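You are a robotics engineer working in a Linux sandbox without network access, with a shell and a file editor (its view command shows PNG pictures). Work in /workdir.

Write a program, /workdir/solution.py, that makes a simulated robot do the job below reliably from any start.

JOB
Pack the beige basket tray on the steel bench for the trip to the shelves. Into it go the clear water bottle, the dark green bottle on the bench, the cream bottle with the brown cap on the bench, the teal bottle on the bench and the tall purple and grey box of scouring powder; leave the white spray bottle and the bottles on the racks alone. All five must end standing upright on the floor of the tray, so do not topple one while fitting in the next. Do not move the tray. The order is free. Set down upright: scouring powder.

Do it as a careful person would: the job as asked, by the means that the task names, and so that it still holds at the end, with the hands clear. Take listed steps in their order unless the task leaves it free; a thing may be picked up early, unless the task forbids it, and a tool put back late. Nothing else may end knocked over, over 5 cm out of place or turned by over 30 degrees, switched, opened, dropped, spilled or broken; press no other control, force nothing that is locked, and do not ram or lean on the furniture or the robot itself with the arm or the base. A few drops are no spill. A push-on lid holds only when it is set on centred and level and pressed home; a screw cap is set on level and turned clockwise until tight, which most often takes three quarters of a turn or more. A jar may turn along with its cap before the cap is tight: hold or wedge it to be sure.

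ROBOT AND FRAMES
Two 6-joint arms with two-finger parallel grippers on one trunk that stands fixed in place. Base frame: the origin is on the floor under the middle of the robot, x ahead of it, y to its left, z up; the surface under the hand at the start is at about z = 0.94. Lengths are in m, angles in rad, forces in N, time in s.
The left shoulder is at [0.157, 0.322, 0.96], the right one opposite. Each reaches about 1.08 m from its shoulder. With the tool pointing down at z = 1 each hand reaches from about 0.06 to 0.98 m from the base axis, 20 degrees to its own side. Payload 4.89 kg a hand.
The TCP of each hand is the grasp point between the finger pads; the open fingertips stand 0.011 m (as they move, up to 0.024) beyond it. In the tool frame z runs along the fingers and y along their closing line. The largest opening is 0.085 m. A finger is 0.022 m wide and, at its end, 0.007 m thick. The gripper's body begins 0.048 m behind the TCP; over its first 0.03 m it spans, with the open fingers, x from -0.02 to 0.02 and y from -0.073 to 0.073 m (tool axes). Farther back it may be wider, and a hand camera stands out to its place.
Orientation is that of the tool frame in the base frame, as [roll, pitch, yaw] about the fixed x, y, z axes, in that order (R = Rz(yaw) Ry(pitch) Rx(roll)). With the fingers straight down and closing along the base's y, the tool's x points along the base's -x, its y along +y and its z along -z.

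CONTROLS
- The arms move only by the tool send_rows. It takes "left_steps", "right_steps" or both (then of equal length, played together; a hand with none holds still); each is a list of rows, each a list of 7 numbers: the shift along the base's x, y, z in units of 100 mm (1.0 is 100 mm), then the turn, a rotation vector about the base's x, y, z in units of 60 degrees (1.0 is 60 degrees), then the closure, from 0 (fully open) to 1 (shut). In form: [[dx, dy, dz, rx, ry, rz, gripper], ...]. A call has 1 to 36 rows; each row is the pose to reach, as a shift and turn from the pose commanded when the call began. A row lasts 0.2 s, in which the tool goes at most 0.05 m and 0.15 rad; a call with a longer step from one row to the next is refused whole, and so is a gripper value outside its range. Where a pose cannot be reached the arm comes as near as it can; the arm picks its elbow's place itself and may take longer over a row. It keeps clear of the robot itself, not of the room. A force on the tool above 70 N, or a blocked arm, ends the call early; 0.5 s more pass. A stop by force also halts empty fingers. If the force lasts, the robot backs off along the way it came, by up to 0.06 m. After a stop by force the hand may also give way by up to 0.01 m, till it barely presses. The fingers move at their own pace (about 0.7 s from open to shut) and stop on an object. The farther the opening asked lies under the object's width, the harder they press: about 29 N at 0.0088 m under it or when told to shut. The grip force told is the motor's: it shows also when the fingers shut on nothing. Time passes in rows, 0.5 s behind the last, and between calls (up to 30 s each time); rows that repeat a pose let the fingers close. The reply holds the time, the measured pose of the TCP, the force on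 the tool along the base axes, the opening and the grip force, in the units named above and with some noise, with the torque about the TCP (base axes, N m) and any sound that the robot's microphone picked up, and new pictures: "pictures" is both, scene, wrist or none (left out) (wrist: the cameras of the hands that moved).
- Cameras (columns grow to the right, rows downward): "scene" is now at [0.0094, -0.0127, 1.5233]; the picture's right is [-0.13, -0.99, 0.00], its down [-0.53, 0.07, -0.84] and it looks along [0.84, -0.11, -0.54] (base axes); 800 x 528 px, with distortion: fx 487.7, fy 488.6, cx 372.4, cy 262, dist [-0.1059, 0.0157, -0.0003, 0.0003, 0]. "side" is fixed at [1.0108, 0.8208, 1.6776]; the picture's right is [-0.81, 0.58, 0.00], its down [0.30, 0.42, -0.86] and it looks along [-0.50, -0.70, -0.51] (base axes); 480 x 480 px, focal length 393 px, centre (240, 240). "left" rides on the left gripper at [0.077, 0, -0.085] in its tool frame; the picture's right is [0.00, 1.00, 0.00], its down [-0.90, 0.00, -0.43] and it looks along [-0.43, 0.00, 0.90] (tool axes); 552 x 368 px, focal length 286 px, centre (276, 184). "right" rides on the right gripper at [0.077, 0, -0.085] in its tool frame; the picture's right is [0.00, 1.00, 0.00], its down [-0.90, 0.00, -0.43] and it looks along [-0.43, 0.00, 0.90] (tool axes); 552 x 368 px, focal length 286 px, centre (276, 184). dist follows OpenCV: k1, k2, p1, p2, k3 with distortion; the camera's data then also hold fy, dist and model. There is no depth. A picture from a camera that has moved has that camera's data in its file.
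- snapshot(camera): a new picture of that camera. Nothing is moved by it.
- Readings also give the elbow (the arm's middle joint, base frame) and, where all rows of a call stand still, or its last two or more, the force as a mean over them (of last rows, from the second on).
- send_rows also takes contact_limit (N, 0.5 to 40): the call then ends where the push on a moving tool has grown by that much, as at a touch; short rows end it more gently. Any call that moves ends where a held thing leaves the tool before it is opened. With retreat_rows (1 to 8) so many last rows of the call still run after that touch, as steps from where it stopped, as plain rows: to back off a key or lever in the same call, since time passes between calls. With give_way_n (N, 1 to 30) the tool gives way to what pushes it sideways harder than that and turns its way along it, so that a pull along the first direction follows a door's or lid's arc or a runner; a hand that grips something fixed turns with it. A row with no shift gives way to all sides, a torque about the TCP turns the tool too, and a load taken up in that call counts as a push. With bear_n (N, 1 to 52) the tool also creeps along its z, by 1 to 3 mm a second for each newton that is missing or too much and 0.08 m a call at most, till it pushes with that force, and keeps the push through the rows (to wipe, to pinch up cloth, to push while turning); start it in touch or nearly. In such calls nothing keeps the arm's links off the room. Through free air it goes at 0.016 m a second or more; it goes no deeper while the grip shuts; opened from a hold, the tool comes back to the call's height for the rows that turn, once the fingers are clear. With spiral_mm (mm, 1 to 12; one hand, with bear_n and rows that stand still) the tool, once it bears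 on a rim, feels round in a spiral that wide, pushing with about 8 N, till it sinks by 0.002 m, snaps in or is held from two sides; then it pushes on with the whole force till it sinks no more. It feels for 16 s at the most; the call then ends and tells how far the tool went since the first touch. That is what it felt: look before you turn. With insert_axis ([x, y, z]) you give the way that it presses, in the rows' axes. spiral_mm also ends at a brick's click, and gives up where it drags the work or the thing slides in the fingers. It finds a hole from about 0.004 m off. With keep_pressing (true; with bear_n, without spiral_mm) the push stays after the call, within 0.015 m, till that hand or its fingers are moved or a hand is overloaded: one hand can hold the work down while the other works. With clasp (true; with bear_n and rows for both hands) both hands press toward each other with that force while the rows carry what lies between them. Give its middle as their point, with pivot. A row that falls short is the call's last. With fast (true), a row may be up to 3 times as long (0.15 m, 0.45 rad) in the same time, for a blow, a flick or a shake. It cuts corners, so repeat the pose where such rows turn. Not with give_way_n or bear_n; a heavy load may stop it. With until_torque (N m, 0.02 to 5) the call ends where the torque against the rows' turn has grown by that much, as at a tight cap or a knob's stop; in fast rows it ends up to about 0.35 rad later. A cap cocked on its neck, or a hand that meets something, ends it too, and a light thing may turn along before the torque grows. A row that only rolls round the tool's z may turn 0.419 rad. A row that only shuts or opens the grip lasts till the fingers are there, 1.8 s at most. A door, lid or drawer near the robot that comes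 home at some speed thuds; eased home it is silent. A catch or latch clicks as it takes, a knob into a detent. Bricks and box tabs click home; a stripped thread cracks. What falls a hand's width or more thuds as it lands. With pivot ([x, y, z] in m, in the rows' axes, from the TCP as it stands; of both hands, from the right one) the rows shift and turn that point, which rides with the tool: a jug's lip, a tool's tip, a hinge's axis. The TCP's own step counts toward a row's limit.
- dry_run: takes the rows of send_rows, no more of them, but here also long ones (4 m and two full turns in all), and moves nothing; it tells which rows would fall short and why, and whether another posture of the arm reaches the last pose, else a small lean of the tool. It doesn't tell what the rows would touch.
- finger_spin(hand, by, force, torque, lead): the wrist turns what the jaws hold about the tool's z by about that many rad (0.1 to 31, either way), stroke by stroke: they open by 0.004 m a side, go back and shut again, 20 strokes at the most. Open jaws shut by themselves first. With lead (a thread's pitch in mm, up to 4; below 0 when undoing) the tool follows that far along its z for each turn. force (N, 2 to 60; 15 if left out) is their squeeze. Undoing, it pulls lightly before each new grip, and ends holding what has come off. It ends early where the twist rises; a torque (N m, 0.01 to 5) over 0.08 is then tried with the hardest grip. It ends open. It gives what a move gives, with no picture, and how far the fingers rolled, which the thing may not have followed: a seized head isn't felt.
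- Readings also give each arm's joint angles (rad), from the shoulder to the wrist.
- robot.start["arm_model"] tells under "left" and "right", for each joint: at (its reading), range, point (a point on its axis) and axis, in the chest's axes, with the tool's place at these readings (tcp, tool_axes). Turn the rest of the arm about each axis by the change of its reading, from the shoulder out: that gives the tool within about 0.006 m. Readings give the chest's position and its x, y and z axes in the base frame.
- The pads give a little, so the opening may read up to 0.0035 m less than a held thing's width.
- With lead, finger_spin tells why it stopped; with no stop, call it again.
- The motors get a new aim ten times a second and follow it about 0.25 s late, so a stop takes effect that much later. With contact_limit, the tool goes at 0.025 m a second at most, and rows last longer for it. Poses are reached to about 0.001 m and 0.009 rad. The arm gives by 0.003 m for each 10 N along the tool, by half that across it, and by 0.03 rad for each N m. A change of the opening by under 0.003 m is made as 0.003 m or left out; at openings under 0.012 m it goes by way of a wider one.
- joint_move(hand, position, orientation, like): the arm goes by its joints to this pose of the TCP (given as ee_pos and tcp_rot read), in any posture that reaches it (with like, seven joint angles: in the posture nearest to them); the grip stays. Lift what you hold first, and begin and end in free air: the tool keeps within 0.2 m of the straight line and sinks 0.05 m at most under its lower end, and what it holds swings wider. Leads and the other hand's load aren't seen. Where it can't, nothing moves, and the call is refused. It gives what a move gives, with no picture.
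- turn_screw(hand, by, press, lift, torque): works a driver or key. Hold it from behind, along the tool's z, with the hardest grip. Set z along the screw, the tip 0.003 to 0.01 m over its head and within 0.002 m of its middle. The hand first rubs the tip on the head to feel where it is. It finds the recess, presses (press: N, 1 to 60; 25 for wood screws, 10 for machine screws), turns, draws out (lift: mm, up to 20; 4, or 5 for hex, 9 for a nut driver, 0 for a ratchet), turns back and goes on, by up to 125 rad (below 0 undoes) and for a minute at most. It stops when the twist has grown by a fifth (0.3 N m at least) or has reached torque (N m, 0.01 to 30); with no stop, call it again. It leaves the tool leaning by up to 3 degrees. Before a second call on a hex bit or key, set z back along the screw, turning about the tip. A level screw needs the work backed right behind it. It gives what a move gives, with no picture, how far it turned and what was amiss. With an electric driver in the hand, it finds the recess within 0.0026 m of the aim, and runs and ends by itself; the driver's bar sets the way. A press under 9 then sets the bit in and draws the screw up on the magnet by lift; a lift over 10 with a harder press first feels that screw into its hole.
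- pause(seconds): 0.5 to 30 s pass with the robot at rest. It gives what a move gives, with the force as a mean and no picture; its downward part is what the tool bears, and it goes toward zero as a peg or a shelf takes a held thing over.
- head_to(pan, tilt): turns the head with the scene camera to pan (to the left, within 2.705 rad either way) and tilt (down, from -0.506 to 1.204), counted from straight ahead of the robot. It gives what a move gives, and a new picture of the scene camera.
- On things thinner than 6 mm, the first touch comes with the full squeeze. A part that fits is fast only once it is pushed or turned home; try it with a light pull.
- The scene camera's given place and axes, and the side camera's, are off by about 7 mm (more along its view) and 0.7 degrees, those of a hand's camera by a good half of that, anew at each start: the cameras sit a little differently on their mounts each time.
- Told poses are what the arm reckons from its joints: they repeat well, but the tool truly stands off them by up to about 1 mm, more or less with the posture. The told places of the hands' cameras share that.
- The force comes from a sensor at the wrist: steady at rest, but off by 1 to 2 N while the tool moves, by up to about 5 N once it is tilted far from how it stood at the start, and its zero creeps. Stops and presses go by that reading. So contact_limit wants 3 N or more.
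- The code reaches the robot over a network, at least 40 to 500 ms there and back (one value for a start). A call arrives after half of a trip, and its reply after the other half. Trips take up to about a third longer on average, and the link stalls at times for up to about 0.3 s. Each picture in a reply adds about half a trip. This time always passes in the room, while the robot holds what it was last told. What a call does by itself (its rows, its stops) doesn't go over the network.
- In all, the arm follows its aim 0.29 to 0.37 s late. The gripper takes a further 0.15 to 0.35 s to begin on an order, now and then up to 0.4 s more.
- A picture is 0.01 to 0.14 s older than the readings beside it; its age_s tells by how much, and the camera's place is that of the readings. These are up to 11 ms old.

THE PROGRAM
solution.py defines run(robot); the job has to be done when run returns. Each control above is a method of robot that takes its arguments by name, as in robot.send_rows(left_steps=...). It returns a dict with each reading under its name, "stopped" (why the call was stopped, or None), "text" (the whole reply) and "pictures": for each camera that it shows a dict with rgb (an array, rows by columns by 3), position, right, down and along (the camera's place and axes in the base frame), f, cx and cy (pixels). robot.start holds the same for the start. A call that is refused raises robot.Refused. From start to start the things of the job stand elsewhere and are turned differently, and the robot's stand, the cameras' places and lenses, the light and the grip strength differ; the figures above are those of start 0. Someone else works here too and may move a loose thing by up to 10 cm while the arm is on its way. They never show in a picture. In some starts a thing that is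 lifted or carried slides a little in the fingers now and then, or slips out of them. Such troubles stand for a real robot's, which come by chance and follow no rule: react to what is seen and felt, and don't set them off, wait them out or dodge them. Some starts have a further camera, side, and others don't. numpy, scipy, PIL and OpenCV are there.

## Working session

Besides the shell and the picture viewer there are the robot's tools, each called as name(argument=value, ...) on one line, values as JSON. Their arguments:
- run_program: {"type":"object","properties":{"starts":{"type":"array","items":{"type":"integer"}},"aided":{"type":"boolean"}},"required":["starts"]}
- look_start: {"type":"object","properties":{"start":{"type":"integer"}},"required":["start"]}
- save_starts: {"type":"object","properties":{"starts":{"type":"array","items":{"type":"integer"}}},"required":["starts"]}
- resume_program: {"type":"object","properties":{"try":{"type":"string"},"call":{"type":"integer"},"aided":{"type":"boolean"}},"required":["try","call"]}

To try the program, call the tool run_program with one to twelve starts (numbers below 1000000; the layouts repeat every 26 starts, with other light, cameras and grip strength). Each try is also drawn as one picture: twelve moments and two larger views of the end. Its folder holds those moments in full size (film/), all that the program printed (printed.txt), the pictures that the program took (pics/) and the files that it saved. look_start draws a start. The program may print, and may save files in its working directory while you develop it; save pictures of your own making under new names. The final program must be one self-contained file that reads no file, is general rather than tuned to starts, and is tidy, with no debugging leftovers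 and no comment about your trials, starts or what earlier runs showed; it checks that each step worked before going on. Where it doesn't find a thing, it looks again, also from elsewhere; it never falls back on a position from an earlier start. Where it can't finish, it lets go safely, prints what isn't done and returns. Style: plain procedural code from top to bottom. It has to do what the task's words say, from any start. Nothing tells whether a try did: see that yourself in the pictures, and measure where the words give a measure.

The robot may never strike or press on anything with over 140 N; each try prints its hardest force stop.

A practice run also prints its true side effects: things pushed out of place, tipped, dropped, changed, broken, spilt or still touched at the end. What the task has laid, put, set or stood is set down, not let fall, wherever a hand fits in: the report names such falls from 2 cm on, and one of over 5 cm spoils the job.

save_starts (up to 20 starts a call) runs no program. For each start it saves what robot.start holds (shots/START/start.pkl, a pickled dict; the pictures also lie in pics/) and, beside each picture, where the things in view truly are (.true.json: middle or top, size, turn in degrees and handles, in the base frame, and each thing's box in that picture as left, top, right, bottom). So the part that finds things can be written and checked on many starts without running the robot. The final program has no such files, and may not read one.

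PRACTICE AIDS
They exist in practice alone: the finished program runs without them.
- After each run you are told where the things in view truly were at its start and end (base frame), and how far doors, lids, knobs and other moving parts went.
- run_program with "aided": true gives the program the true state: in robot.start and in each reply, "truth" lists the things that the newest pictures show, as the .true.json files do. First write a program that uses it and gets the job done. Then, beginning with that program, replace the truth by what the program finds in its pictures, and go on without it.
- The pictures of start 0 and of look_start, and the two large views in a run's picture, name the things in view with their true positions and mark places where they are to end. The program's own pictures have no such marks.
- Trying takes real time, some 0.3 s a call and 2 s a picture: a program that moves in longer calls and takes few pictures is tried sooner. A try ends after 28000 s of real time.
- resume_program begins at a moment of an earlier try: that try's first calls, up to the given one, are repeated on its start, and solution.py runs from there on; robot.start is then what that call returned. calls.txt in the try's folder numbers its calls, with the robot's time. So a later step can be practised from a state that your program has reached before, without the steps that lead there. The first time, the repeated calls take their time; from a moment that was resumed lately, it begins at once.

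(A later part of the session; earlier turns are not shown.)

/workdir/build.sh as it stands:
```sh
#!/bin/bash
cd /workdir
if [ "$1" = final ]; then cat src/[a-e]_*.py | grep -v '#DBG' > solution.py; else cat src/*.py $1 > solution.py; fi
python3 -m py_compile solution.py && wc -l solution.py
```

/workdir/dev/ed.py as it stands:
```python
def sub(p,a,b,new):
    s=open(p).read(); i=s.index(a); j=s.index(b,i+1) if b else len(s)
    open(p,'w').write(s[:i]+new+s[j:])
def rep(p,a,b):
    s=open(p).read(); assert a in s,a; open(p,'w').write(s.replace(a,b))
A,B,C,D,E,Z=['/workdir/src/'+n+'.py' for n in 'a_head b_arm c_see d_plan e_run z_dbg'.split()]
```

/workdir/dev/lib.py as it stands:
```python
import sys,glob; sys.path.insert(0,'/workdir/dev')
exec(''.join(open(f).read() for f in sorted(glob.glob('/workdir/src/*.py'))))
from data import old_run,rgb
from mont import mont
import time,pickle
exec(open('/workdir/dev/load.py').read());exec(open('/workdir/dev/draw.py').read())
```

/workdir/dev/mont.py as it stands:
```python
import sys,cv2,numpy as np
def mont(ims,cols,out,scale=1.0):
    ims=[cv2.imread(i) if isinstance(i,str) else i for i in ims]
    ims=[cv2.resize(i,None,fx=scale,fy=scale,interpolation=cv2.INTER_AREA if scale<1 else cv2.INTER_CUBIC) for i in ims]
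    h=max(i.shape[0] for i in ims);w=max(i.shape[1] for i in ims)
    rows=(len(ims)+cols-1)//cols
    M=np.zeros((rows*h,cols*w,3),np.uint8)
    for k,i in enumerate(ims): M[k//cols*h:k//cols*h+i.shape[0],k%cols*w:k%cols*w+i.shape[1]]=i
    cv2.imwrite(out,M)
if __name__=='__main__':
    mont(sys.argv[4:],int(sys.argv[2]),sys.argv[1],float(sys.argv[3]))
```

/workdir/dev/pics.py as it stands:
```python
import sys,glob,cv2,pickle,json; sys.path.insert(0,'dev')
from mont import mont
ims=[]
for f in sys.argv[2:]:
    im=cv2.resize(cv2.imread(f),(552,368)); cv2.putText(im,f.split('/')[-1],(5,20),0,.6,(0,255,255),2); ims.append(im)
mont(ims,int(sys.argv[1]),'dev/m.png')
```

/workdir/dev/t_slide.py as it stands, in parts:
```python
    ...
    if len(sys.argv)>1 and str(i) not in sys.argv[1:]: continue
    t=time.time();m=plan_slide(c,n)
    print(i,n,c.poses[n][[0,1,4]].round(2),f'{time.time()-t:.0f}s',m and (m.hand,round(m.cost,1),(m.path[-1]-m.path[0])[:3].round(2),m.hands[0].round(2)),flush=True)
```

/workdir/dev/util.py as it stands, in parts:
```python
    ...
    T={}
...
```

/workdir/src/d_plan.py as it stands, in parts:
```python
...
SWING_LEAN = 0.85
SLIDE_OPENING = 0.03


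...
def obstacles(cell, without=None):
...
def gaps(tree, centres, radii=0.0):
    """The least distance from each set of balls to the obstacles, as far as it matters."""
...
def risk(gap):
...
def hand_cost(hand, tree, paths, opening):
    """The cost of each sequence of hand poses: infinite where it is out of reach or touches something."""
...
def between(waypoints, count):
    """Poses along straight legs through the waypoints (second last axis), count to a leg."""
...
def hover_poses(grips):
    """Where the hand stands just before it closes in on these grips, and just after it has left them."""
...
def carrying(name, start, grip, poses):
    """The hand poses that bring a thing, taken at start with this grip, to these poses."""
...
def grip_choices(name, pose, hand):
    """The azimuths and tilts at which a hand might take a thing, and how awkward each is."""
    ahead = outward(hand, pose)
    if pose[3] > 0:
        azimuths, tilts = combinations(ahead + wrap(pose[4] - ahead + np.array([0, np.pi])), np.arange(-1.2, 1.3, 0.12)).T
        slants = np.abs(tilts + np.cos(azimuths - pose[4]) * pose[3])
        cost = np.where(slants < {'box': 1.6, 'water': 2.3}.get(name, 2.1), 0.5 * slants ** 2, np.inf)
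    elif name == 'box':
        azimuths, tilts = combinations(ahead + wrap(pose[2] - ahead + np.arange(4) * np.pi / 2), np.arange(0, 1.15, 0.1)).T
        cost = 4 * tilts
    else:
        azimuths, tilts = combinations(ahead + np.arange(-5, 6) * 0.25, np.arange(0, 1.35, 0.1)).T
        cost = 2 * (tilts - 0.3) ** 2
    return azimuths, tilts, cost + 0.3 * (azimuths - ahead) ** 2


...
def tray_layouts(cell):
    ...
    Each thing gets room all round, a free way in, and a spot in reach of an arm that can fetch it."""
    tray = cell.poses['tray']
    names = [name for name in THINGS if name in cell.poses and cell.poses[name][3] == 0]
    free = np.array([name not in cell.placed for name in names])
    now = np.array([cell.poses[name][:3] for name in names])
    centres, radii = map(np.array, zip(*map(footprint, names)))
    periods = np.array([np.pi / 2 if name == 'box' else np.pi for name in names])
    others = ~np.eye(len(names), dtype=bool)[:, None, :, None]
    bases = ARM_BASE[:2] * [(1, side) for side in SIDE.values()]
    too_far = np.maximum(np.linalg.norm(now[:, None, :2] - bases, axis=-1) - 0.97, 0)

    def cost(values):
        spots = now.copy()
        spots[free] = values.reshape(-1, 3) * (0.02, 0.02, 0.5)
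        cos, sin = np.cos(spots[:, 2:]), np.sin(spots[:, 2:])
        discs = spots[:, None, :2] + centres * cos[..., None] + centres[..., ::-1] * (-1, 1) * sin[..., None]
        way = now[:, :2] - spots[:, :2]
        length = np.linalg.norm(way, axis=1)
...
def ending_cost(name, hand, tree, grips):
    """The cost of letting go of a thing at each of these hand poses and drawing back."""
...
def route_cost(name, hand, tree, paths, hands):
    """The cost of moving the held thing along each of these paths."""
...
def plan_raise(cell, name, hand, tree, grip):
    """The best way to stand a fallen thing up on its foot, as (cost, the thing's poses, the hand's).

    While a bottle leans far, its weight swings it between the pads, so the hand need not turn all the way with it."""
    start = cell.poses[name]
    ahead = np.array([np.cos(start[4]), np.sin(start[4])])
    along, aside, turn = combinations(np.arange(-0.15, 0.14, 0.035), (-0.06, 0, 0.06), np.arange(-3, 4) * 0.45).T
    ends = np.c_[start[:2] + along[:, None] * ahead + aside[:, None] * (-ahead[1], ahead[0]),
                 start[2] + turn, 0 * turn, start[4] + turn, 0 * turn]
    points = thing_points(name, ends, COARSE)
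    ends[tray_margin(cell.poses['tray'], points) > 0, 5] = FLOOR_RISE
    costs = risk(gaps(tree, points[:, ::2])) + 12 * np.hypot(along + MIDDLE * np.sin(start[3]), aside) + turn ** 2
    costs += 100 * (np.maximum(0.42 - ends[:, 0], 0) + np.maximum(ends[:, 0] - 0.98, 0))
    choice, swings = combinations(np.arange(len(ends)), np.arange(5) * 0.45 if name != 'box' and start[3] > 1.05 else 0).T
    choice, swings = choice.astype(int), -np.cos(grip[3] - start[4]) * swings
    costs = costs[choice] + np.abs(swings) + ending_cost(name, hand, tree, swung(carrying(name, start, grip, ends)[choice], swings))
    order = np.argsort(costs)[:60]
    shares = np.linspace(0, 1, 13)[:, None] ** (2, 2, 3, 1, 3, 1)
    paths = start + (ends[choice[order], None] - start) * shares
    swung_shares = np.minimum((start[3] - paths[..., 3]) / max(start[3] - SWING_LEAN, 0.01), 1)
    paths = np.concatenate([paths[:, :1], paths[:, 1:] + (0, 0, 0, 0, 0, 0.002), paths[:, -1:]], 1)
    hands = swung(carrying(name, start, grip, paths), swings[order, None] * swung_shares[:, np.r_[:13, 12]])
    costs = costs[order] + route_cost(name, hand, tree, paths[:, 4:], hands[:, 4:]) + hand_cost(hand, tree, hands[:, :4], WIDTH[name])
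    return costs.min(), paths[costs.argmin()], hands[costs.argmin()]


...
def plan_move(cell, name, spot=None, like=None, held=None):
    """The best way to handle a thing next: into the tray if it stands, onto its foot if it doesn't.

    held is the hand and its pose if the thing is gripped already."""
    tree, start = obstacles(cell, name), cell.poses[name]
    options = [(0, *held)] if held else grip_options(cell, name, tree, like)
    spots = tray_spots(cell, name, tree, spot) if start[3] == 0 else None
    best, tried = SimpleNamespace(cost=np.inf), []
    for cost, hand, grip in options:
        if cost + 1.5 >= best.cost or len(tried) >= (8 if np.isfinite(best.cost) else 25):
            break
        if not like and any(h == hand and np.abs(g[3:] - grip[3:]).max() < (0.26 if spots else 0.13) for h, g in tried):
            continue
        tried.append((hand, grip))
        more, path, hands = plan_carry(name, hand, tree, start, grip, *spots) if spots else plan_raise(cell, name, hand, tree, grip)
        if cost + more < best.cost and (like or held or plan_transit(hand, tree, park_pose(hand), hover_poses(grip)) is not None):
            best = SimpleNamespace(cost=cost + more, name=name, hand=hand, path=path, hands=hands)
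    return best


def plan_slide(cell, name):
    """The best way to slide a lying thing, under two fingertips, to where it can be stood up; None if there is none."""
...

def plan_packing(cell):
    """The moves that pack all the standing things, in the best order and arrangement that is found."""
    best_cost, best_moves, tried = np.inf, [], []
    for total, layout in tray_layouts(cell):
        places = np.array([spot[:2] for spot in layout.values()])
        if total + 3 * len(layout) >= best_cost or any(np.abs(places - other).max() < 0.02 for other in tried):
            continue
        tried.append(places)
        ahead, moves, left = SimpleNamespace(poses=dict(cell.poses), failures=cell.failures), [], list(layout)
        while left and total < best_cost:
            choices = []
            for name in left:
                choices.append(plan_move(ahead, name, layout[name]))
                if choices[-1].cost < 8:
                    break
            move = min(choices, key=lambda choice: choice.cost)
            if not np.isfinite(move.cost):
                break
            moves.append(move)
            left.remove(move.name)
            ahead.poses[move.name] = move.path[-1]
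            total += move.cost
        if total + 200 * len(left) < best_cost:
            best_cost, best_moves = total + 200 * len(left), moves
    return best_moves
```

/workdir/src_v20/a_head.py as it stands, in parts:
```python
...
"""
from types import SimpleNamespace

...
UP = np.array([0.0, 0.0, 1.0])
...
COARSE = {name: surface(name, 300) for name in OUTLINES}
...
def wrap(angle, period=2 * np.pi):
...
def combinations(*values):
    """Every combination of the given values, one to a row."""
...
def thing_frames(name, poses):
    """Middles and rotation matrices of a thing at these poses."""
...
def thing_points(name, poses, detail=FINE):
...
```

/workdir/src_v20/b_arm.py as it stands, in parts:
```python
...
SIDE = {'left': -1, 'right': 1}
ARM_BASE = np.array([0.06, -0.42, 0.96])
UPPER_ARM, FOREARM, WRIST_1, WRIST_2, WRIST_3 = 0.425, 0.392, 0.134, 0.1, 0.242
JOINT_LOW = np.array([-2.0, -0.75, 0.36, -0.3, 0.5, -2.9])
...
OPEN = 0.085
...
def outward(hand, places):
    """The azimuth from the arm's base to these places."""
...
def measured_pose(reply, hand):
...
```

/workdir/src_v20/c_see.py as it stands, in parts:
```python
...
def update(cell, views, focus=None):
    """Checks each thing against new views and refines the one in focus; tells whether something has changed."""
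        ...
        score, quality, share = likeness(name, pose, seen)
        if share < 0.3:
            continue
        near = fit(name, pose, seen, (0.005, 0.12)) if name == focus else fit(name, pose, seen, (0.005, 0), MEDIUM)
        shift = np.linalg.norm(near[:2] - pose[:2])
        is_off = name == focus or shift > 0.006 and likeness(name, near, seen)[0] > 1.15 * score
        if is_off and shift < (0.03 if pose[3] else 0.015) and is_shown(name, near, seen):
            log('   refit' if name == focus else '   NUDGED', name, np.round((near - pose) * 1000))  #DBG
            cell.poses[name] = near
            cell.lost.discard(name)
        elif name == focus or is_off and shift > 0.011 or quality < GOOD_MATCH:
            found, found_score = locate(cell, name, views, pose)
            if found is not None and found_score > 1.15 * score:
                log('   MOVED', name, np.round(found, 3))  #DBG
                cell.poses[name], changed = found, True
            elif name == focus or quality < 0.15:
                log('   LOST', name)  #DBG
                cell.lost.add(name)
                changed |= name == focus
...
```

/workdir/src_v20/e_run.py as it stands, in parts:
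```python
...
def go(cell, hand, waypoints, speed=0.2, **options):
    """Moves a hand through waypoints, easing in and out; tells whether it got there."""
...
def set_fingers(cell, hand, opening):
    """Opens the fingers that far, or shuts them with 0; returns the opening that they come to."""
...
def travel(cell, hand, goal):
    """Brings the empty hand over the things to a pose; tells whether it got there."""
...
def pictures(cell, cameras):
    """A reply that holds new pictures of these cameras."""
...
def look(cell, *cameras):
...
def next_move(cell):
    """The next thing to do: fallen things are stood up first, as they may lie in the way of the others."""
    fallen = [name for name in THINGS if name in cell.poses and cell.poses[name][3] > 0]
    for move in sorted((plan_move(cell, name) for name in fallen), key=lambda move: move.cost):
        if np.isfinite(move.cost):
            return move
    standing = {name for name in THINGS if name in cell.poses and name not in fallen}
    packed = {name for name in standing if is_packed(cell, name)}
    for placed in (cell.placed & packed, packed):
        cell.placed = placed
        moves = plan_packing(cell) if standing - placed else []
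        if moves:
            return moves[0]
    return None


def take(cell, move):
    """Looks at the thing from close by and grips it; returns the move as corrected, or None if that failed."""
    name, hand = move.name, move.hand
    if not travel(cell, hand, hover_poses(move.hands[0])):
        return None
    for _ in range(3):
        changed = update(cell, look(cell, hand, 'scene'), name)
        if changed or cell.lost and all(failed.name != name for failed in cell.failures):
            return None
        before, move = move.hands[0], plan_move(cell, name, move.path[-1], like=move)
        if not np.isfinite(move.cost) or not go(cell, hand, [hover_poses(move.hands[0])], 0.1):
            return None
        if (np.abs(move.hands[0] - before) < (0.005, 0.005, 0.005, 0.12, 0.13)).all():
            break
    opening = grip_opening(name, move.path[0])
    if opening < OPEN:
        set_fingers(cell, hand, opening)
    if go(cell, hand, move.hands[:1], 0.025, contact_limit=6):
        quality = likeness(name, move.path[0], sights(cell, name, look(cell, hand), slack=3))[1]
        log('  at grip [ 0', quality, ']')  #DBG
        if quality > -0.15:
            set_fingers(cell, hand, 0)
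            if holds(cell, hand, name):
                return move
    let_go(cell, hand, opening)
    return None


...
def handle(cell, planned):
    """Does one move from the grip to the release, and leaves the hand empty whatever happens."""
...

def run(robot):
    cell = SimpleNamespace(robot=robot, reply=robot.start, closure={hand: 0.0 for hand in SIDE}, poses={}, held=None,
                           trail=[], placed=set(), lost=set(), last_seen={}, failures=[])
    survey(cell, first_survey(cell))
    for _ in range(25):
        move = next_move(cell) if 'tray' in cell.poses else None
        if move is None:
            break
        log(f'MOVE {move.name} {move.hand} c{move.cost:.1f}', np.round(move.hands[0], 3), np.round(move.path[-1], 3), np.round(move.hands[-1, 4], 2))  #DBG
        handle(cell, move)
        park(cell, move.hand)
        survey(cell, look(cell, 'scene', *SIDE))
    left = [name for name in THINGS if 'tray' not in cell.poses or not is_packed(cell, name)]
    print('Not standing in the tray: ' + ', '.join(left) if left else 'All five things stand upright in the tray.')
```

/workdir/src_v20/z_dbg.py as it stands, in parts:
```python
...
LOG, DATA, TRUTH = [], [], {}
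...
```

```bash
cd /workdir; export OMP_NUM_THREADS=1 OPENBLAS_NUM_THREADS=1; python3 - <<'E'
exec(open('dev/ed.py').read())
rep(D,"best = SimpleNamespace(cost=cost + more, name=name, hand=hand, path=path, hands=hands)","best = SimpleNamespace(cost=cost + more, name=name, hand=hand, path=path, hands=hands, slides=False)")
rep(E,'''            return move
    standing =''','''            return move
    for name in fallen:
        move = plan_slide(cell, name) if abs(cell.poses[name][3] - np.pi / 2) < 0.15 else None
        if move:
            return move
    standing =''')
rep(E,'def run(robot):','''def slide(cell, move):
    """Presses the fingertips on a lying thing and slides it over the bench."""
    hand, touch = move.hand, move.hands[0]
    if not travel(cell, hand, hover_poses(touch)) or update(cell, look(cell, hand, 'scene')):
        return
    set_fingers(cell, hand, SLIDE_OPENING)
    if not go(cell, hand, [touch + (0, 0, 0.012, 0, 0), touch - (0, 0, 0.015, 0, 0)], 0.025, contact_limit=SLIDE_FORCE):
        offset = measured_pose(cell.reply, hand) - touch
        if abs(offset[2]) < 0.015:
            for part in np.array_split(move.hands[1:], 4):  #DBG
                go(cell, hand, part + (0, 0, offset[2], 0, 0), 0.05)  #DBG
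            cell.poses[move.name] = move.path[-1]
    go(cell, hand, [hover_poses(measured_pose(cell.reply, hand))], 0.06)


def run(robot):''')
rep(E,"        handle(cell, move)\n","        (slide if move.slides else handle)(cell, move)\n")
rep(D,"SLIDE_OPENING = 0.03\n","SLIDE_OPENING, SLIDE_FORCE = 0.03, 15\n")
E
cat > dev/h_stop.py <<'E'


# practice harness: stops once nothing lies
real_next = next_move
def next_move(cell):
    if all(p[3] == 0 for p in cell.poses.values()) or sum(l.startswith('MOVE') for l in LOG) > 3: return None
    return real_next(cell)
E
./build.sh dev/h_stop.py
```

```text
1258 solution.py
```

resume_program(try="runs/020_start214", call=52, aided=true)

```text
start 214: the program ran to its end; ended at 157 s after 6 calls; force stops 0; side effects: scouring powder tipped; scouring powder was dropped, not set down; picture: runs/021_start214/film.png
truly, at the start (base frame, m): scouring powder box middle [0.574, 0.355, 1.04], turned -46.0 degrees; beige tray top [0.748, -0.007, 0.943], turned -88.0 degrees; tile cleaner bottle middle [0.986, 0.116, 1.051], turned 164.0 degrees; toilet cleaner bottle middle [0.886, -0.277, 1.051], turned -12.0 degrees; floor cleaner bottle middle [0.555, -0.475, 1.051], turned -116.0 degrees; water bottle middle [0.529, 0.11, 1.046], turned 128.0 degrees; lid middle [0.529, 0.11, 1.15], turned 128.0 degrees; bottle cap middle [0.555, -0.475, 1.156], turned -116.0 degrees
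truly, at the end (base frame, m): scouring powder box middle [0.777, 0.283, 0.977], turned -112.0 degrees; beige tray top [0.75, -0.012, 0.943], turned -88.0 degrees; tile cleaner bottle middle [0.801, -0.007, 1.054], turned -140.0 degrees; toilet cleaner bottle middle [0.886, -0.277, 1.051], turned -12.0 degrees; floor cleaner bottle middle [0.555, -0.475, 1.051], turned -116.0 degrees; water bottle middle [0.529, 0.11, 1.046], turned 128.0 degrees; bottle cap middle [0.555, -0.475, 1.156], turned -116.0 degrees
truly, parts that move: price checker switch turns from 8 (shut) to -8 (open) degrees: 8 at the start, 8 to 8 on the way, 8 at the end; print key slides from 0 (shut) to 3 (open) mm: -0 at the start, -0 to -0 on the way, -0 at the end; top drawer unit drawer slides from 0 (shut) to 465 (open) mm: 0 at the start, 0 to 0 on the way, 0 at the end
Traceback (most recent call last):
  File "solution.py", line 1247, in run
    try: real_run(robot)
         ~~~~~~~~^^^^^^^
  File "solution.py", line 1207, in run
    survey(cell, first_survey(cell))
                 ~~~~~~~~~~~~^^^^^^
  File "solution.py", line 1018, in first_survey
    cell.errors = {'scene': np.zeros(6), **{hand: mount_error(hand, (cell.robot.start, parked)) for hand in SIDE}}
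                                                  ~~~~~~~~~~~^^^^^^^^^^^^^^^^^^^^^^^^^^^^^^^^^^
  File "solution.py", line 314, in mount_error
    view = raw_view(reply['pictures'][hand])
                    ~~~~~~~~~~~~~~~~~^^^^^^
KeyError: 'left'

cpu 0s moves 0 slips 0
```

```bash
cd /workdir; cat >> dev/h_stop.py <<'E'
real_first = first_survey
def first_survey(cell):
    if len(cell.robot.start['pictures']) < 3:
        cell.robot.start = pictures(cell, ('scene', *SIDE))
    return real_first(cell)
E
./build.sh dev/h_stop.py
```

```text
1263 solution.py
```

resume_program(try="runs/020_start214", call=52, aided=true)

```text
start 214: the program ran to its end; ended at 356 s after 65 calls; force stops 0; side effects: scouring powder tipped; scouring powder was dropped, not set down; picture: runs/022_start214/film.png
truly, at the start (base frame, m): scouring powder box middle [0.574, 0.355, 1.04], turned -46.0 degrees; beige tray top [0.748, -0.007, 0.943], turned -88.0 degrees; tile cleaner bottle middle [0.986, 0.116, 1.051], turned 164.0 degrees; toilet cleaner bottle middle [0.886, -0.277, 1.051], turned -12.0 degrees; floor cleaner bottle middle [0.555, -0.475, 1.051], turned -116.0 degrees; water bottle middle [0.529, 0.11, 1.046], turned 128.0 degrees; lid middle [0.529, 0.11, 1.15], turned 128.0 degrees; bottle cap middle [0.555, -0.475, 1.156], turned -116.0 degrees
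truly, at the end (base frame, m): scouring powder box middle [0.777, 0.283, 0.977], turned -112.0 degrees; beige tray top [0.75, -0.012, 0.943], turned -88.0 degrees; tile cleaner bottle middle [0.801, -0.007, 1.054], turned -140.0 degrees; toilet cleaner bottle middle [0.886, -0.277, 1.051], turned -12.0 degrees; floor cleaner bottle middle [0.555, -0.475, 1.051], turned -116.0 degrees; water bottle middle [0.529, 0.11, 1.046], turned 128.0 degrees; bottle cap middle [0.555, -0.475, 1.156], turned -116.0 degrees
truly, parts that move: top drawer unit drawer slides from 0 (shut) to 465 (open) mm: 0 at the start, 0 to 0 on the way, 0 at the end; second drawer unit drawer slides from 0 (shut) to 465 (open) mm: 0 at the start, 0 to 0 on the way, 0 at the end
Not standing in the tray: box, teal, green, water
cpu 80s moves 4 slips 0 FOUND:box MOVED:box MOVED:box MOVED:box MOVED:box
```

```bash
cd /workdir; grep -A45 "^MOVE" runs/022_start214/log.txt | grep -vE "shown|locate|look" | cut -c1-150 | head -50
```

```text
MOVE box left c1.9 [ 0.769  0.279  1.039 -0.202  0.   ] [0.787 0.341 4.093 1.572 4.094 0.   ] 0.0
    t=191.3 left n=16 [0.769 0.279 1.144] [ 1  0  1 -1 -4] w=0.0853 F=[-0.6, 0.1, 0.0] 
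   err tray 2,-3,0 | cream 0,-7,1 | teal -4,-5,0 | green -0,-2,1 | water -0,-7,0 | box 10,-12,-0 lean 90/90
    t=196.0 left n=0 [0.769 0.279 1.144]  w=0.0299 F=[-0.6, 0.1, 0.5] 
    t=202.0 left n=27 [0.769 0.279 1.038] [ 1  0 14 -1  2] w=0.0299 F=[-1.2, 0.0, 0.8] STOP stopped in row 27 (left hand): the force on the tool chang
    t=205.6 left n=14 [0.774 0.304 1.038] [0 0 0 6 2] w=0.0299 F=[-1.1, -0.5, 1.0] 
    t=209.2 left n=14 [0.781 0.326 1.038] [-1  0  0 -3 -2] w=0.0299 F=[-0.8, -0.3, 0.2] 
    t=212.8 left n=14 [0.791 0.343 1.038] [0 0 0 0 0] w=0.0299 F=[-0.9, -0.2, -0.4] 
    t=216.3 left n=14 [0.799 0.358 1.038] [ 0  0  0 -2  1] w=0.0299 F=[-0.5, -0.4, -0.6] 
    t=219.4 left n=11 [0.799 0.358 1.144] [0 0 0 0 0] w=0.0299 F=[-0.9, 0.4, -0.8] 
    t=223.6 left n=17 [0.4  0.5  1.42] [ 0  0  0 -1  2] w=0.0853 F=[-1.1, -0.9, 0.4] 
   MOVED box [0.788 0.271 5.893 1.571 5.893 0.   ]
   err tray 2,-3,0 | cream 0,-7,1 | teal -4,-5,0 | green -0,-2,1 | water -0,-7,0 | box 11,-12,-0 lean 90/90
MOVE box left c1.9 [ 0.769  0.279  1.039 -0.202  0.   ] [0.788 0.341 4.093 1.571 4.093 0.   ] 0.0
    t=237.0 left n=16 [0.77  0.279 1.144] [ 0  0  0 -3 -3] w=0.0853 F=[-0.5, 0.1, 0.0] 
   err tray 2,-3,0 | cream 0,-7,1 | teal -4,-5,0 | green -0,-2,1 | water -0,-7,0 | box 11,-12,-0 lean 90/90
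    t=241.2 left n=0 [0.77  0.279 1.144]  w=0.0299 F=[-0.2, 0.3, -0.1] 
    t=247.1 left n=27 [0.768 0.279 1.038] [-1  0 14  6  0] w=0.0299 F=[-0.4, 0.5, 1.3] STOP stopped in row 27 (left hand): the force on the tool chang
    t=250.7 left n=14 [0.774 0.303 1.038] [0 0 0 1 0] w=0.0299 F=[-0.1, -1.6, 2.9] 
    t=254.3 left n=14 [0.783 0.327 1.038] [ 1  1  0 -5 -2] w=0.0299 F=[-0.3, 0.1, -0.1] 
    t=257.9 left n=14 [0.791 0.343 1.038] [0 0 0 2 2] w=0.0299 F=[-0.8, 0.2, -0.4] 
    t=261.5 left n=14 [0.8   0.358 1.038] [0 0 0 3 4] w=0.0299 F=[-1.0, 0.1, -0.3] 
    t=264.5 left n=11 [0.8   0.358 1.143] [0 0 0 0 0] w=0.0299 F=[-0.4, -0.1, -0.9] 
    t=268.7 left n=17 [0.4   0.499 1.42 ] [ 0 -1  0 -3 -3] w=0.0853 F=[-0.8, -1.3, -0.1] 
   MOVED box [0.788 0.271 5.891 1.573 5.893 0.   ]
   err tray 2,-3,0 | cream 0,-7,1 | teal -4,-5,0 | green -0,-2,1 | water -0,-7,0 | box 11,-12,-0 lean 90/90
MOVE box left c1.9 [ 0.769  0.279  1.039 -0.201  0.   ] [0.788 0.341 4.091 1.573 4.093 0.   ] 0.0
    t=279.5 left n=16 [0.769 0.279 1.145] [ 0  0  1 -1  0] w=0.0853 F=[-0.7, -0.1, -0.6] 
   err tray 2,-3,0 | cream 0,-7,1 | teal -4,-5,0 | green -0,-2,1 | water -0,-7,0 | box 11,-12,-0 lean 90/90
    t=283.9 left n=0 [0.769 0.279 1.145]  w=0.0296 F=[-0.9, 0.2, -0.1] 
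    t=289.9 left n=27 [0.769 0.279 1.038] [ 0  0 14 -1  2] w=0.0296 F=[-0.6, 0.2, 1.2] STOP stopped in row 27 (left hand): the force on the tool chang
    t=293.5 left n=14 [0.774 0.303 1.038] [ 0 -1  0  1  2] w=0.0299 F=[0.0, -1.9, 2.5] 
    t=297.1 left n=14 [0.783 0.326 1.038] [ 0  1  0  2 -4] w=0.0296 F=[-0.8, -0.4, -0.2] 
    t=300.7 left n=14 [0.791 0.343 1.038] [ 0  0  0  5 -2] w=0.0296 F=[-1.1, 0.1, -0.3] 
    t=304.3 left n=14 [0.799 0.358 1.038] [ 0  0 -1 -2  0] w=0.0296 F=[-0.5, 0.0, 0.0] 
    t=307.3 left n=11 [0.799 0.358 1.143] [0 0 0 2 0] w=0.0296 F=[-0.7, 0.5, -0.6] 
    t=311.5 left n=17 [0.4  0.5  1.42] [ 0  0  0 -5 -2] w=0.0853 F=[-0.6, -0.9, 0.2] 
   MOVED box [0.788 0.271 5.893 1.571 5.893 0.   ]
   err tray 2,-3,0 | cream 0,-7,1 | teal -4,-5,0 | green -0,-2,1 | water -0,-7,0 | box 11,-12,-0 lean 90/90
MOVE box left c1.9 [ 0.769  0.279  1.039 -0.201  0.   ] [0.788 0.341 4.093 1.571 4.093 0.   ] 0.0
    t=323.3 left n=16 [0.769 0.279 1.144] [ 0  0  0 -3  4] w=0.0853 F=[-0.3, 0.0, 0.5] 
   err tray 2,-3,0 | cream 0,-7,1 | teal -4,-5,0 | green -0,-2,1 | water -0,-7,0 | box 11,-12,-0 lean 90/90
    t=327.6 left n=0 [0.769 0.279 1.143]  w=0.0296 F=[-0.3, -0.2, -0.1] 
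    t=333.5 left n=26 [0.769 0.28  1.038] [ 0  1 14  5  2] w=0.0296 F=[-1.0, 0.0, 0.9] STOP stopped in row 26 (left hand): the force on the tool chang
    t=337.0 left n=14 [0.774 0.303 1.038] [-1  0  0  2  0] w=0.0296 F=[-0.6, -0.1, 0.3] 
    t=340.6 left n=14 [0.782 0.326 1.038] [ 0  0  0 -3 -2] w=0.0296 F=[-0.3, -0.3, -0.3] 
    t=344.3 left n=14 [0.792 0.344 1.038] [ 1  0  0 -2  4] w=0.0296 F=[-0.4, -0.3, -0.4] 
    t=347.8 left n=14 [0.798 0.358 1.038] [-1  0  0  7 -2] w=0.0296 F=[-0.9, 0.1, -0.6] 
    t=350.8 left n=11 [0.799 0.358 1.143] [0 0 0 0 0] w=0.0296 F=[-1.0, 0.2, -0.8] 
    t=355.1 left n=17 [0.4   0.499 1.42 ] [ 0 -1  0 -5 -7] w=0.0853 F=[-0.8, -0.9, -0.4] 
```

```bash
cd /workdir; python3 - <<'E'
exec(open('dev/ed.py').read())
rep(E,"contact_limit=SLIDE_FORCE","contact_limit=6")
rep(E,"""            for part in np.array_split(move.hands[1:], 4):  #DBG
                go(cell, hand, part + (0, 0, offset[2], 0, 0), 0.05)  #DBG""","""            for part in np.array_split(move.hands, 5):  #DBG
                go(cell, hand, part + (0, 0, offset[2] - SLIDE_PRESS, 0, 0), 0.05)  #DBG""")
rep(D,"SLIDE_OPENING, SLIDE_FORCE = 0.03, 15\n","SLIDE_OPENING, SLIDE_PRESS = 0.04, 0.007\n")
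E
sed -i 's/for l in LOG) > 3/for l in LOG) > 2/' dev/h_stop.py; ./build.sh dev/h_stop.py
```

```text
1263 solution.py
```

resume_program(try="runs/020_start214", call=52, aided=true)

```text
start 214: the program ran to its end; ended at 318 s after 55 calls; force stops 0; side effects: scouring powder tipped; scouring powder was dropped, not set down; picture: runs/023_start214/film.png
truly, at the start (base frame, m): scouring powder box middle [0.574, 0.355, 1.04], turned -46.0 degrees; beige tray top [0.748, -0.007, 0.943], turned -88.0 degrees; tile cleaner bottle middle [0.986, 0.116, 1.051], turned 164.0 degrees; toilet cleaner bottle middle [0.886, -0.277, 1.051], turned -12.0 degrees; floor cleaner bottle middle [0.555, -0.475, 1.051], turned -116.0 degrees; water bottle middle [0.529, 0.11, 1.046], turned 128.0 degrees; lid middle [0.529, 0.11, 1.15], turned 128.0 degrees; bottle cap middle [0.555, -0.475, 1.156], turned -116.0 degrees
truly, at the end (base frame, m): scouring powder box middle [0.743, 0.361, 0.977], turned -141.0 degrees; beige tray top [0.75, -0.012, 0.943], turned -88.0 degrees; tile cleaner bottle middle [0.801, -0.007, 1.054], turned -140.0 degrees; toilet cleaner bottle middle [0.886, -0.277, 1.051], turned -12.0 degrees; floor cleaner bottle middle [0.555, -0.475, 1.051], turned -116.0 degrees; water bottle middle [0.529, 0.11, 1.046], turned 128.0 degrees; bottle cap middle [0.555, -0.475, 1.156], turned -116.0 degrees
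truly, parts that move: top drawer unit drawer slides from 0 (shut) to 465 (open) mm: 0 at the start, 0 to 0 on the way, 0 at the end; second drawer unit drawer slides from 0 (shut) to 465 (open) mm: 0 at the start, 0 to 0 on the way, 0 at the end
Not standing in the tray: box, teal, green, water
cpu 77s moves 3 slips 4 FOUND:box MOVED:box MOVED:box FOUND:box
```

```bash
cd /workdir; grep -A45 "^MOVE" runs/023_start214/log.txt | grep -vE "shown|locate|look|err" | cut -c1-130 | head -30
```

```text
MOVE box left c1.9 [ 0.769  0.279  1.037 -0.201  0.   ] [0.788 0.342 4.094 1.571 4.095 0.   ] 0.0
    t=191.3 left n=16 [0.77  0.279 1.143] [ 1  0  0 -2  0] w=0.0853 F=[-0.6, 0.1, 0.1] 
    t=195.6 left n=0 [0.77  0.279 1.143]  w=0.04 F=[-0.8, 0.3, 0.3] 
    t=201.3 left n=27 [0.77  0.279 1.037] [ 1  0 15 -2  0] w=0.04 F=[-1.2, -0.2, 1.3] STOP stopped in row 26 (left hand): the forc
    t=203.9 left n=9 [0.771 0.29  1.037] [ 0 -2  6 12  2] w=0.0412 F=[-1.2, -7.4, 13.1] 
    t=207.5 left n=14 [0.777 0.313 1.037] [-1 -2  7  6  5] w=0.0389 F=[-3.0, -11.4, 26.6] 
    t=211.1 left n=14 [0.786 0.334 1.037] [ 0 -1  7  2  2] w=0.0391 F=[-5.2, -12.1, 38.2] 
    t=215.4 left n=14 [0.797 0.354 1.022] [  1   2  -9 -13  -7] w=0.0528 F=[-0.5, -6.4, 21.1] 
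    t=217.9 left n=8 [0.799 0.358 1.028] [-1  0 -2 24 -2] w=0.0435 F=[0.5, -0.5, 6.6] STOP stopped in row 7 (left hand): the held 
    t=220.9 left n=11 [0.799 0.358 1.13 ] [ 1  1 -3  0 -1] w=0.04 F=[-0.7, -0.1, -0.6] 
    t=225.3 left n=17 [0.4  0.5  1.42] [0 0 0 1 0] w=0.0853 F=[0.0, -0.9, 0.0] 
   MOVED box [0.797 0.323 2.375 1.571 5.519 0.   ]
MOVE box left c1.1 [ 0.782  0.337  1.038 -0.931  0.   ] [0.797 0.323 0.575 1.571 3.719 0.   ] 0.0
    t=237.7 left n=16 [0.782 0.337 1.142] [ 0  0  0 -3  2] w=0.0853 F=[-0.4, 0.2, -0.1] 
    t=242.1 left n=0 [0.782 0.337 1.142]  w=0.0403 F=[-0.6, 0.4, -0.1] 
    t=247.7 left n=26 [0.782 0.337 1.037] [ 0  0 15 -3  2] w=0.0403 F=[-1.1, -0.7, 1.4] STOP stopped in row 25 (left hand): the fo
    t=250.3 left n=9 [0.785 0.337 1.037] [-1 -3  6 16  2] w=0.0415 F=[-2.8, -8.3, 14.3] 
    t=254.5 left n=14 [0.794 0.345 1.036] [ 0  2  6  0 -3] w=0.0429 F=[-4.9, -3.7, 24.0] 
    t=257.1 left n=14 [0.797 0.342 1.038] [ -5   0   7 254   2] w=0.0371 F=[-1.5, -0.4, 1.8] STOP stopped in row 7 (left hand): th
    t=262.8 left n=20 [0.81  0.338 1.037] [-1  0  6  3 -2] w=0.0412 F=[-4.1, -0.5, 17.0] 
    t=265.0 left n=8 [0.812 0.335 1.038] [-1  1  8 87  0] w=0.0307 F=[-0.7, -0.4, 2.6] STOP stopped in row 5 (left hand): the held
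    t=268.0 left n=11 [0.812 0.336 1.141] [ 0  0 -2  0  0] w=0.0403 F=[-0.7, 0.1, -0.7] 
    t=273.0 left n=21 [0.4   0.5   1.419] [ 0  0 -1  4  4] w=0.0853 F=[-0.4, -0.9, 0.0] 
   MOVED box [0.754 0.346 5.414 1.571 5.414 0.   ]
MOVE box left c6.1 [0.787 0.307 0.989 2.272 0.12 ] [0.679 0.434 4.514 0.    4.514 0.   ] -1.45
    t=289.6 left n=31 [0.793 0.3   1.094] [ 1  0  0 -4 -3] w=0.0853 F=[-1.0, 0.4, 0.3] 
   refit box [ -6.   8.   1. -33.  -2.   0.]
    t=294.2 left n=3 [0.785 0.309 1.099] [-1  1  1  0 -5] w=0.0853 F=[-0.1, 0.4, -0.3] 
   refit box [-0. -0. -9.  0.  1.  0.]
    t=298.5 left n=3 [0.786 0.309 1.098] [ 1  0  0 -3  7] w=0.0853 F=[-0.4, -0.2, -0.5] 
```

```bash
cd /workdir; grep -A45 "^MOVE box left c6.1" runs/023_start214/log.txt | grep -vE "shown|locate|look|err" | cut -c1-210 | tail -n +6 | head -12; ls runs/023_start214/pics | grep png | tail -8 | tr '\n' ' '; python3 dev/pics.py 3 runs/023_start214/film/{09,10,11}*
```

```text
    t=298.5 left n=3 [0.786 0.309 1.098] [ 1  0  0 -3  7] w=0.0853 F=[-0.4, -0.2, -0.5] 
    t=303.9 left n=23 [0.78  0.314 0.995] [ 0 -1  1  8 -3] w=0.0853 F=[-0.8, 0.5, 0.0] 
  at grip [ 0 0.8800795 ]
    t=306.2 left n=0 [0.78  0.314 0.995]  w=0.0751 F=[-0.9, 0.5, 3.5] 
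    t=308.9 left n=21 [0.766 0.331 1.059] [ 35 -37 -42 166 466] w=0.0551 F=[-1.0, -0.9, -0.1] STOP stopped in row 11 (left hand): the held thing left the tool; the commanded 
  handled box False
    t=310.5 left n=0 [0.766 0.331 1.059]  w=0.0 F=[-0.7, -1.1, 0.2] 
    t=317.7 left n=32 [0.4   0.499 1.42 ] [ 0 -1  0  2  2] w=0.0853 F=[-0.5, -0.4, 0.7] 
   FOUND box [0.752 0.345 5.396 1.571 5.396 0.   ]
115_left.png 116_scene.png 118_left.png 119_scene.png 122_left.png 128_scene.png 129_left.png 130_right.png 
```

View /workdir/dev/m.png

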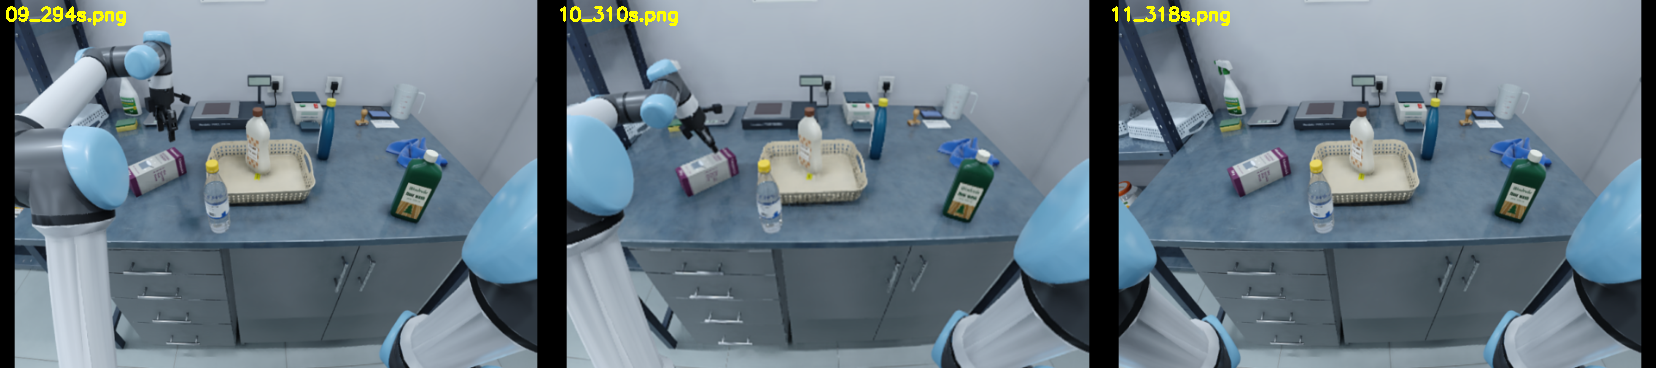

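```bash
cd /workdir; export OMP_NUM_THREADS=1 OPENBLAS_NUM_THREADS=1; cp src_v20/* src/; python3 - <<'E'
exec(open('dev/ed.py').read())
rep(D,"{'box': 1.6, 'water': 2.3}","{'box': 1.15, 'water': 2.3}")
rep(D,'def plan_packing(cell):','''def plan_turn(cell):
    """A move that takes the lying box by its middle and lays it down so that it can be stood up, or None."""
    tree, start = obstacles(cell, 'box'), cell.poses['box']
    (middle,), (turn,) = thing_frames('box', start)
    x, y, spin, rise = combinations(np.arange(-3, 2) * 0.07, np.arange(-3, 4) * 0.07, np.arange(-5, 6) * 0.5, (0.015, 0.09)).T
    paths = np.tile(start, (len(x), 4, 1))
    paths[:, 2:] += np.c_[x, y, spin, 0 * x, spin, 0 * x][:, None]
    paths[:, 1:3, 5] += rise[:, None]
    wrists = paths[:, 3, :2] + 0.25 * np.c_[np.cos(paths[:, 3, 4]), np.sin(paths[:, 3, 4])]
    reach = np.linalg.norm(wrists[:, None] - BASES, axis=-1).min(1)
    costs = 10 * np.hypot(x, y) + 0.3 * np.abs(spin) + 20 * rise + 12 * np.abs(reach - 0.55)
    costs += risk(gaps(tree, thing_points('box', paths[:, 3], COARSE)))
    usable = np.isfinite(costs) & (np.abs(paths[:, 3, 0] - 0.7) < 0.24)
    paths, costs, options, tried = paths[usable], costs[usable], [], []
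    for hand, flip in product(SIDE, (0, np.pi)):
        azimuth = outward(hand, start) + wrap(start[4] + flip - outward(hand, start))
        along, azimuths, tilts = combinations((-0.035, -0.01, 0.015), azimuth, np.arange(-3, 4) * 0.2).T
        grips = np.c_[middle + along[:, None] * turn[:, 2] + 0.018 * UP, azimuths, tilts]
        cost = hand_cost(hand, tree, between(np.stack([hover_poses(grips), grips], 1), 4), OPEN)
        cost += tilts ** 2 + 40 * np.abs(along + 0.01)
        if np.isfinite(cost.min()):
            hands = carrying('box', start, grips[cost.argmin()], paths)
            total = cost.min() + costs + ending_cost('box', hand, tree, hands[:, 3]) \\
                + route_cost('box', hand, tree, between(paths[:, 1:3], 10)[:, 1:], between(hands[:, 1:3], 10))
            options += [SimpleNamespace(cost=total[k], name='box', hand=hand, path=paths[k], hands=hands[k])
                        for k in np.flatnonzero(np.isfinite(total))]
    for move in sorted(options, key=lambda move: move.cost):
        if len(tried) < 15 and all((np.abs(move.path[3] - end)[:3] > (0.1, 0.1, 0.6)).any() for end in tried):
            tried.append(move.path[3])
            if plan_move(SimpleNamespace(poses={**cell.poses, 'box': move.path[3]}, failures=[]), 'box').cost < 20:
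                return move
    return None


def replan(cell, move):
    """The same move again, from where the thing is now seen to be."""
    if move.path[-1, 3] == 0:
        return plan_move(cell, move.name, move.path[-1], like=move)
    path = move.path + (cell.poses[move.name] - move.path[0]) * [[1], [1], [0], [0]]
    return SimpleNamespace(**{**vars(move), 'path': path, 'hands': carrying(move.name, move.path[0], move.hands[0], path)})


def plan_packing(cell):''')
rep(D,"    bases = ARM_BASE[:2] * [(1, side) for side in SIDE.values()]\n","")
rep(D,"- bases,","- BASES,")
rep(B,"UPPER_ARM, FOREARM, WRIST_1","BASES = ARM_BASE[:2] * [(1, side) for side in SIDE.values()]\nUPPER_ARM, FOREARM, WRIST_1")
rep(A,"from types import","from itertools import product\nfrom types import")
rep(E,"plan_move(cell, name, move.path[-1], like=move)","replan(cell, move)")
rep(E,'''            return move
    standing =''','''            return move
    move = plan_turn(cell) if 'box' in fallen and abs(cell.poses['box'][3] - np.pi / 2) < 0.15 else None
    if move:
        return move
    standing =''')
rep(C,"""            cell.poses[name] = near
""","""            cell.poses[name] = near
            changed |= abs(near[4] - pose[4]) > 1
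""")
E
sed -i "s/t=time.time();m=plan_slide(c,n)/if n!='box': continue\n    t=time.time();m=plan_turn(c)/; s/\[:3\].round(2),m.hands/[:3].round(2),m.path[1,5],m.hands/" dev/t_slide.py; python3 dev/t_slide.py
```

```text
200 box [0.67 0.17 5.77] 3s ('left', np.float64(3.2), array([ 0.07,  0.07, -2.  ]), np.float64(0.015), array([ 0.66,  0.18,  1.  , -0.51,  0.  ]))
214 box [0.78 0.28 5.9 ] 1s ('left', np.float64(2.3), array([ 0.  ,  0.07, -2.  ]), np.float64(0.015), array([ 0.77,  0.28,  1.  , -0.38,  0.  ]))
21 box [0.8  0.42 1.06] 3s ('left', np.float64(0.8), array([0. , 0. , 1.5]), np.float64(0.015), array([0.79, 0.42, 1.  , 1.06, 0.  ]))
36 box [ 0.99  0.03 -1.19] 0s None
38 box [0.88 0.58 1.69] 4s ('left', np.float64(6.3), array([-0.14, -0.07,  0.5 ]), np.float64(0.015), array([ 0.88,  0.59,  1.  , -1.45, -0.6 ]))
54 box [0.91 0.37 0.82] 7s ('left', np.float64(2.8), array([-0.14,  0.  ,  1.5 ]), np.float64(0.015), array([0.9 , 0.36, 1.  , 0.82, 0.2 ]))
56 box [0.9  0.07 5.22] 1s None
101 box [0.83 0.25 4.24] 2s ('left', np.float64(3.2), array([ 0.  ,  0.07, -0.5 ]), np.float64(0.015), array([ 0.83,  0.25,  1.  , -2.04,  0.  ]))
```

```bash
cd /workdir; ./build.sh dev/h_stop.py
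```

```text
1250 solution.py
```

resume_program(try="runs/020_start214", call=52, aided=true)

```text
start 214: the program ran to its end; ended at 304 s after 58 calls; force stops 0; side effects: none; picture: runs/024_start214/film.png
truly, at the start (base frame, m): scouring powder box middle [0.574, 0.355, 1.04], turned -46.0 degrees; beige tray top [0.748, -0.007, 0.943], turned -88.0 degrees; tile cleaner bottle middle [0.986, 0.116, 1.051], turned 164.0 degrees; toilet cleaner bottle middle [0.886, -0.277, 1.051], turned -12.0 degrees; floor cleaner bottle middle [0.555, -0.475, 1.051], turned -116.0 degrees; water bottle middle [0.529, 0.11, 1.046], turned 128.0 degrees; lid middle [0.529, 0.11, 1.15], turned 128.0 degrees; bottle cap middle [0.555, -0.475, 1.156], turned -116.0 degrees
truly, at the end (base frame, m): scouring powder box middle [0.756, 0.426, 1.04], turned -177.0 degrees; beige tray top [0.75, -0.012, 0.943], turned -88.0 degrees; tile cleaner bottle middle [0.801, -0.007, 1.054], turned -140.0 degrees; toilet cleaner bottle middle [0.886, -0.277, 1.051], turned -12.0 degrees; floor cleaner bottle middle [0.555, -0.475, 1.051], turned -116.0 degrees; water bottle middle [0.529, 0.11, 1.046], turned 128.0 degrees; bottle cap middle [0.555, -0.475, 1.156], turned -116.0 degrees
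truly, parts that move: top drawer unit drawer slides from 0 (shut) to 465 (open) mm: 0 at the start, 0 to 0 on the way, 0 at the end; second drawer unit drawer slides from 0 (shut) to 465 (open) mm: 0 at the start, 0 to 0 on the way, 0 at the end
Not standing in the tray: box, teal, green, water
cpu 58s moves 3 slips 0 FOUND:box MOVED:box NUDGED:box
```

```bash
cd /workdir; grep -A65 "^MOVE" runs/024_start214/log.txt | grep -vE "shown|locate|look|err" | cut -c1-130 | head -34
```

```text
MOVE box left c2.3 [ 0.778  0.276  0.996 -0.389  0.   ] [0.717 0.342 3.893 1.571 3.894 0.   ] 0.0
    t=191.7 left n=18 [0.778 0.275 1.1  ] [ 0  0  0 -1 -3] w=0.0853 F=[-0.7, 0.0, -0.2] 
   refit box [-3.  5.  2. 33.  6.  0.]
    t=195.4 left n=3 [0.778 0.28  1.104] [ 0  1  1 -2  4] w=0.0853 F=[-0.8, 0.1, -0.5] 
   refit box [  1.  -1.   9. -22.   5.   0.]
    t=199.5 left n=3 [0.777 0.28  1.101] [ 0 -1  0  6 -3] w=0.0853 F=[-0.6, 0.0, 0.0] 
    t=204.9 left n=23 [0.777 0.28  0.997] [ 0  0  1 -3 -5] w=0.0853 F=[-0.3, 0.1, -0.3] 
  at grip [ 0 0.675658 ]
    t=207.2 left n=0 [0.777 0.28  0.998]  w=0.0748 F=[0.7, 1.5, 3.0] 
    t=212.6 left n=23 [0.751 0.314 1.009] [ 0  0 -2  2  3] w=0.0748 F=[-0.8, -0.5, -8.1] 
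    t=217.8 left n=22 [0.725 0.35  1.011] [ 0  1  0 -1  2] w=0.0748 F=[-0.5, -0.1, -7.9] 
    t=219.8 left n=8 [0.725 0.349 0.998] [ 0  0 13 -3 -7] w=0.0748 F=[-0.8, -0.8, -5.6] STOP stopped in row 7 (left hand): the for
  handled box True
    t=221.8 left n=0 [0.725 0.349 0.998]  w=0.0853 F=[-0.4, 0.3, -0.2] 
    t=224.8 left n=11 [0.724 0.348 1.104] [-1  0  0  0 -2] w=0.0853 F=[-0.4, 0.1, -0.5] 
    t=229.6 left n=20 [0.4   0.5   1.419] [ 0  0 -1 -2  0] w=0.0853 F=[-0.6, -0.8, 0.4] 
MOVE box left c4.3 [0.665 0.292 0.987 0.753 0.48 ] [0.776 0.397 4.793 0.    4.794 0.   ] -1.09
    t=236.8 left n=18 [0.642 0.271 1.084] [1 0 0 3 3] w=0.0853 F=[-0.1, -0.3, 1.2] 
   refit box [  1.   0.  19. -29. -14.   0.]
    t=240.9 left n=3 [0.641 0.271 1.088] [ 0 -1  0  3  3] w=0.0853 F=[-0.2, 0.0, 0.6] 
    t=244.8 left n=23 [0.656 0.285 1.03 ] [-9 -8 38  2  2] w=0.0853 F=[-0.2, -0.6, 1.7] STOP stopped in row 16 (left hand): the fo
    t=246.4 left n=0 [0.656 0.285 1.03 ]  w=0.0853 F=[0.1, -0.5, 1.4] 
    t=249.4 left n=11 [0.631 0.263 1.126] [-1  0  0  0  0] w=0.0853 F=[0.0, -0.2, 0.8] 
    t=253.7 left n=17 [0.4  0.5  1.42] [ 0  0  0 -5 -3] w=0.0853 F=[-0.7, -1.3, 0.0] 
   MOVED box [0.67  0.344 0.721 1.571 3.863 0.   ]
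MOVE box left c5.5 [0.614 0.295 0.983 0.721 0.84 ] [0.756 0.42  1.621 0.    4.763 0.   ] -0.73
    t=265.9 left n=19 [0.574 0.26  1.065] [ 0  0  1  1 -4] w=0.0853 F=[-0.1, -0.5, 1.6] 
   refit box [  1.   9.  -0.  -5. -11.   0.]
    t=270.0 left n=3 [0.575 0.27  1.065] [1 0 0 3 3] w=0.0853 F=[0.3, -0.8, 1.5] 
   refit box [-1.  1.  8.  1. 17.  0.]
    t=273.9 left n=3 [0.575 0.27  1.065] [ 0  0  0 -5  3] w=0.0853 F=[0.7, -0.3, 1.6] 
    t=279.1 left n=22 [0.614 0.304 0.984] [-1  0  0  4 -6] w=0.0853 F=[0.1, 0.0, 2.1] 
  at grip [ 0 0.7898171 ]
    t=281.4 left n=0 [0.614 0.303 0.985]  w=0.0771 F=[-1.9, -2.5, 5.6] 
```

```bash
cd /workdir; export OMP_NUM_THREADS=1 OPENBLAS_NUM_THREADS=1; grep -A22 "^MOVE box left c4.3" runs/024_start214/log.txt | grep -E "err|look|MOVED" | cut -c1-150; python3 - <<'E'
exec(open('dev/ed.py').read())
rep(D,"combinations(np.arange(-0.15, 0.14, 0.035), (-0.06, 0, 0.06), np.arange(-3, 4) * 0.45).T","combinations(np.arange(-0.15, 0.26, 0.04), np.arange(-2, 3) * 0.06, np.arange(-3, 4) * 0.45).T")
E
python3 dev/t_fall.py test 6 15 27 30 35 81 101 0 2 3 4 5 7 8
```

```text
  look ['left', 'scene'] tray q0.54/0.73 cream q0.67/1.00 teal q0.75/1.00 green q0.68/0.89 water q0.70/1.00 box q0.79/1.00
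   err tray 4,-4,1 | cream 0,-7,1 | teal -4,-5,-0 | green -0,-2,1 | water -1,-7,0 | box -7,-8,1 lean 88/90
  look ['scene', 'left', 'right'] tray q0.33/0.76 cream q0.63/1.00 teal q0.73/1.00 green q0.66/1.00 water q0.62/1.00 box q-0.00/1.00
5 ['6tr', '15wr', '30cr', '81cr', '101br'] costs [ 4.2  7.8 13.4 26.5] 18s
```

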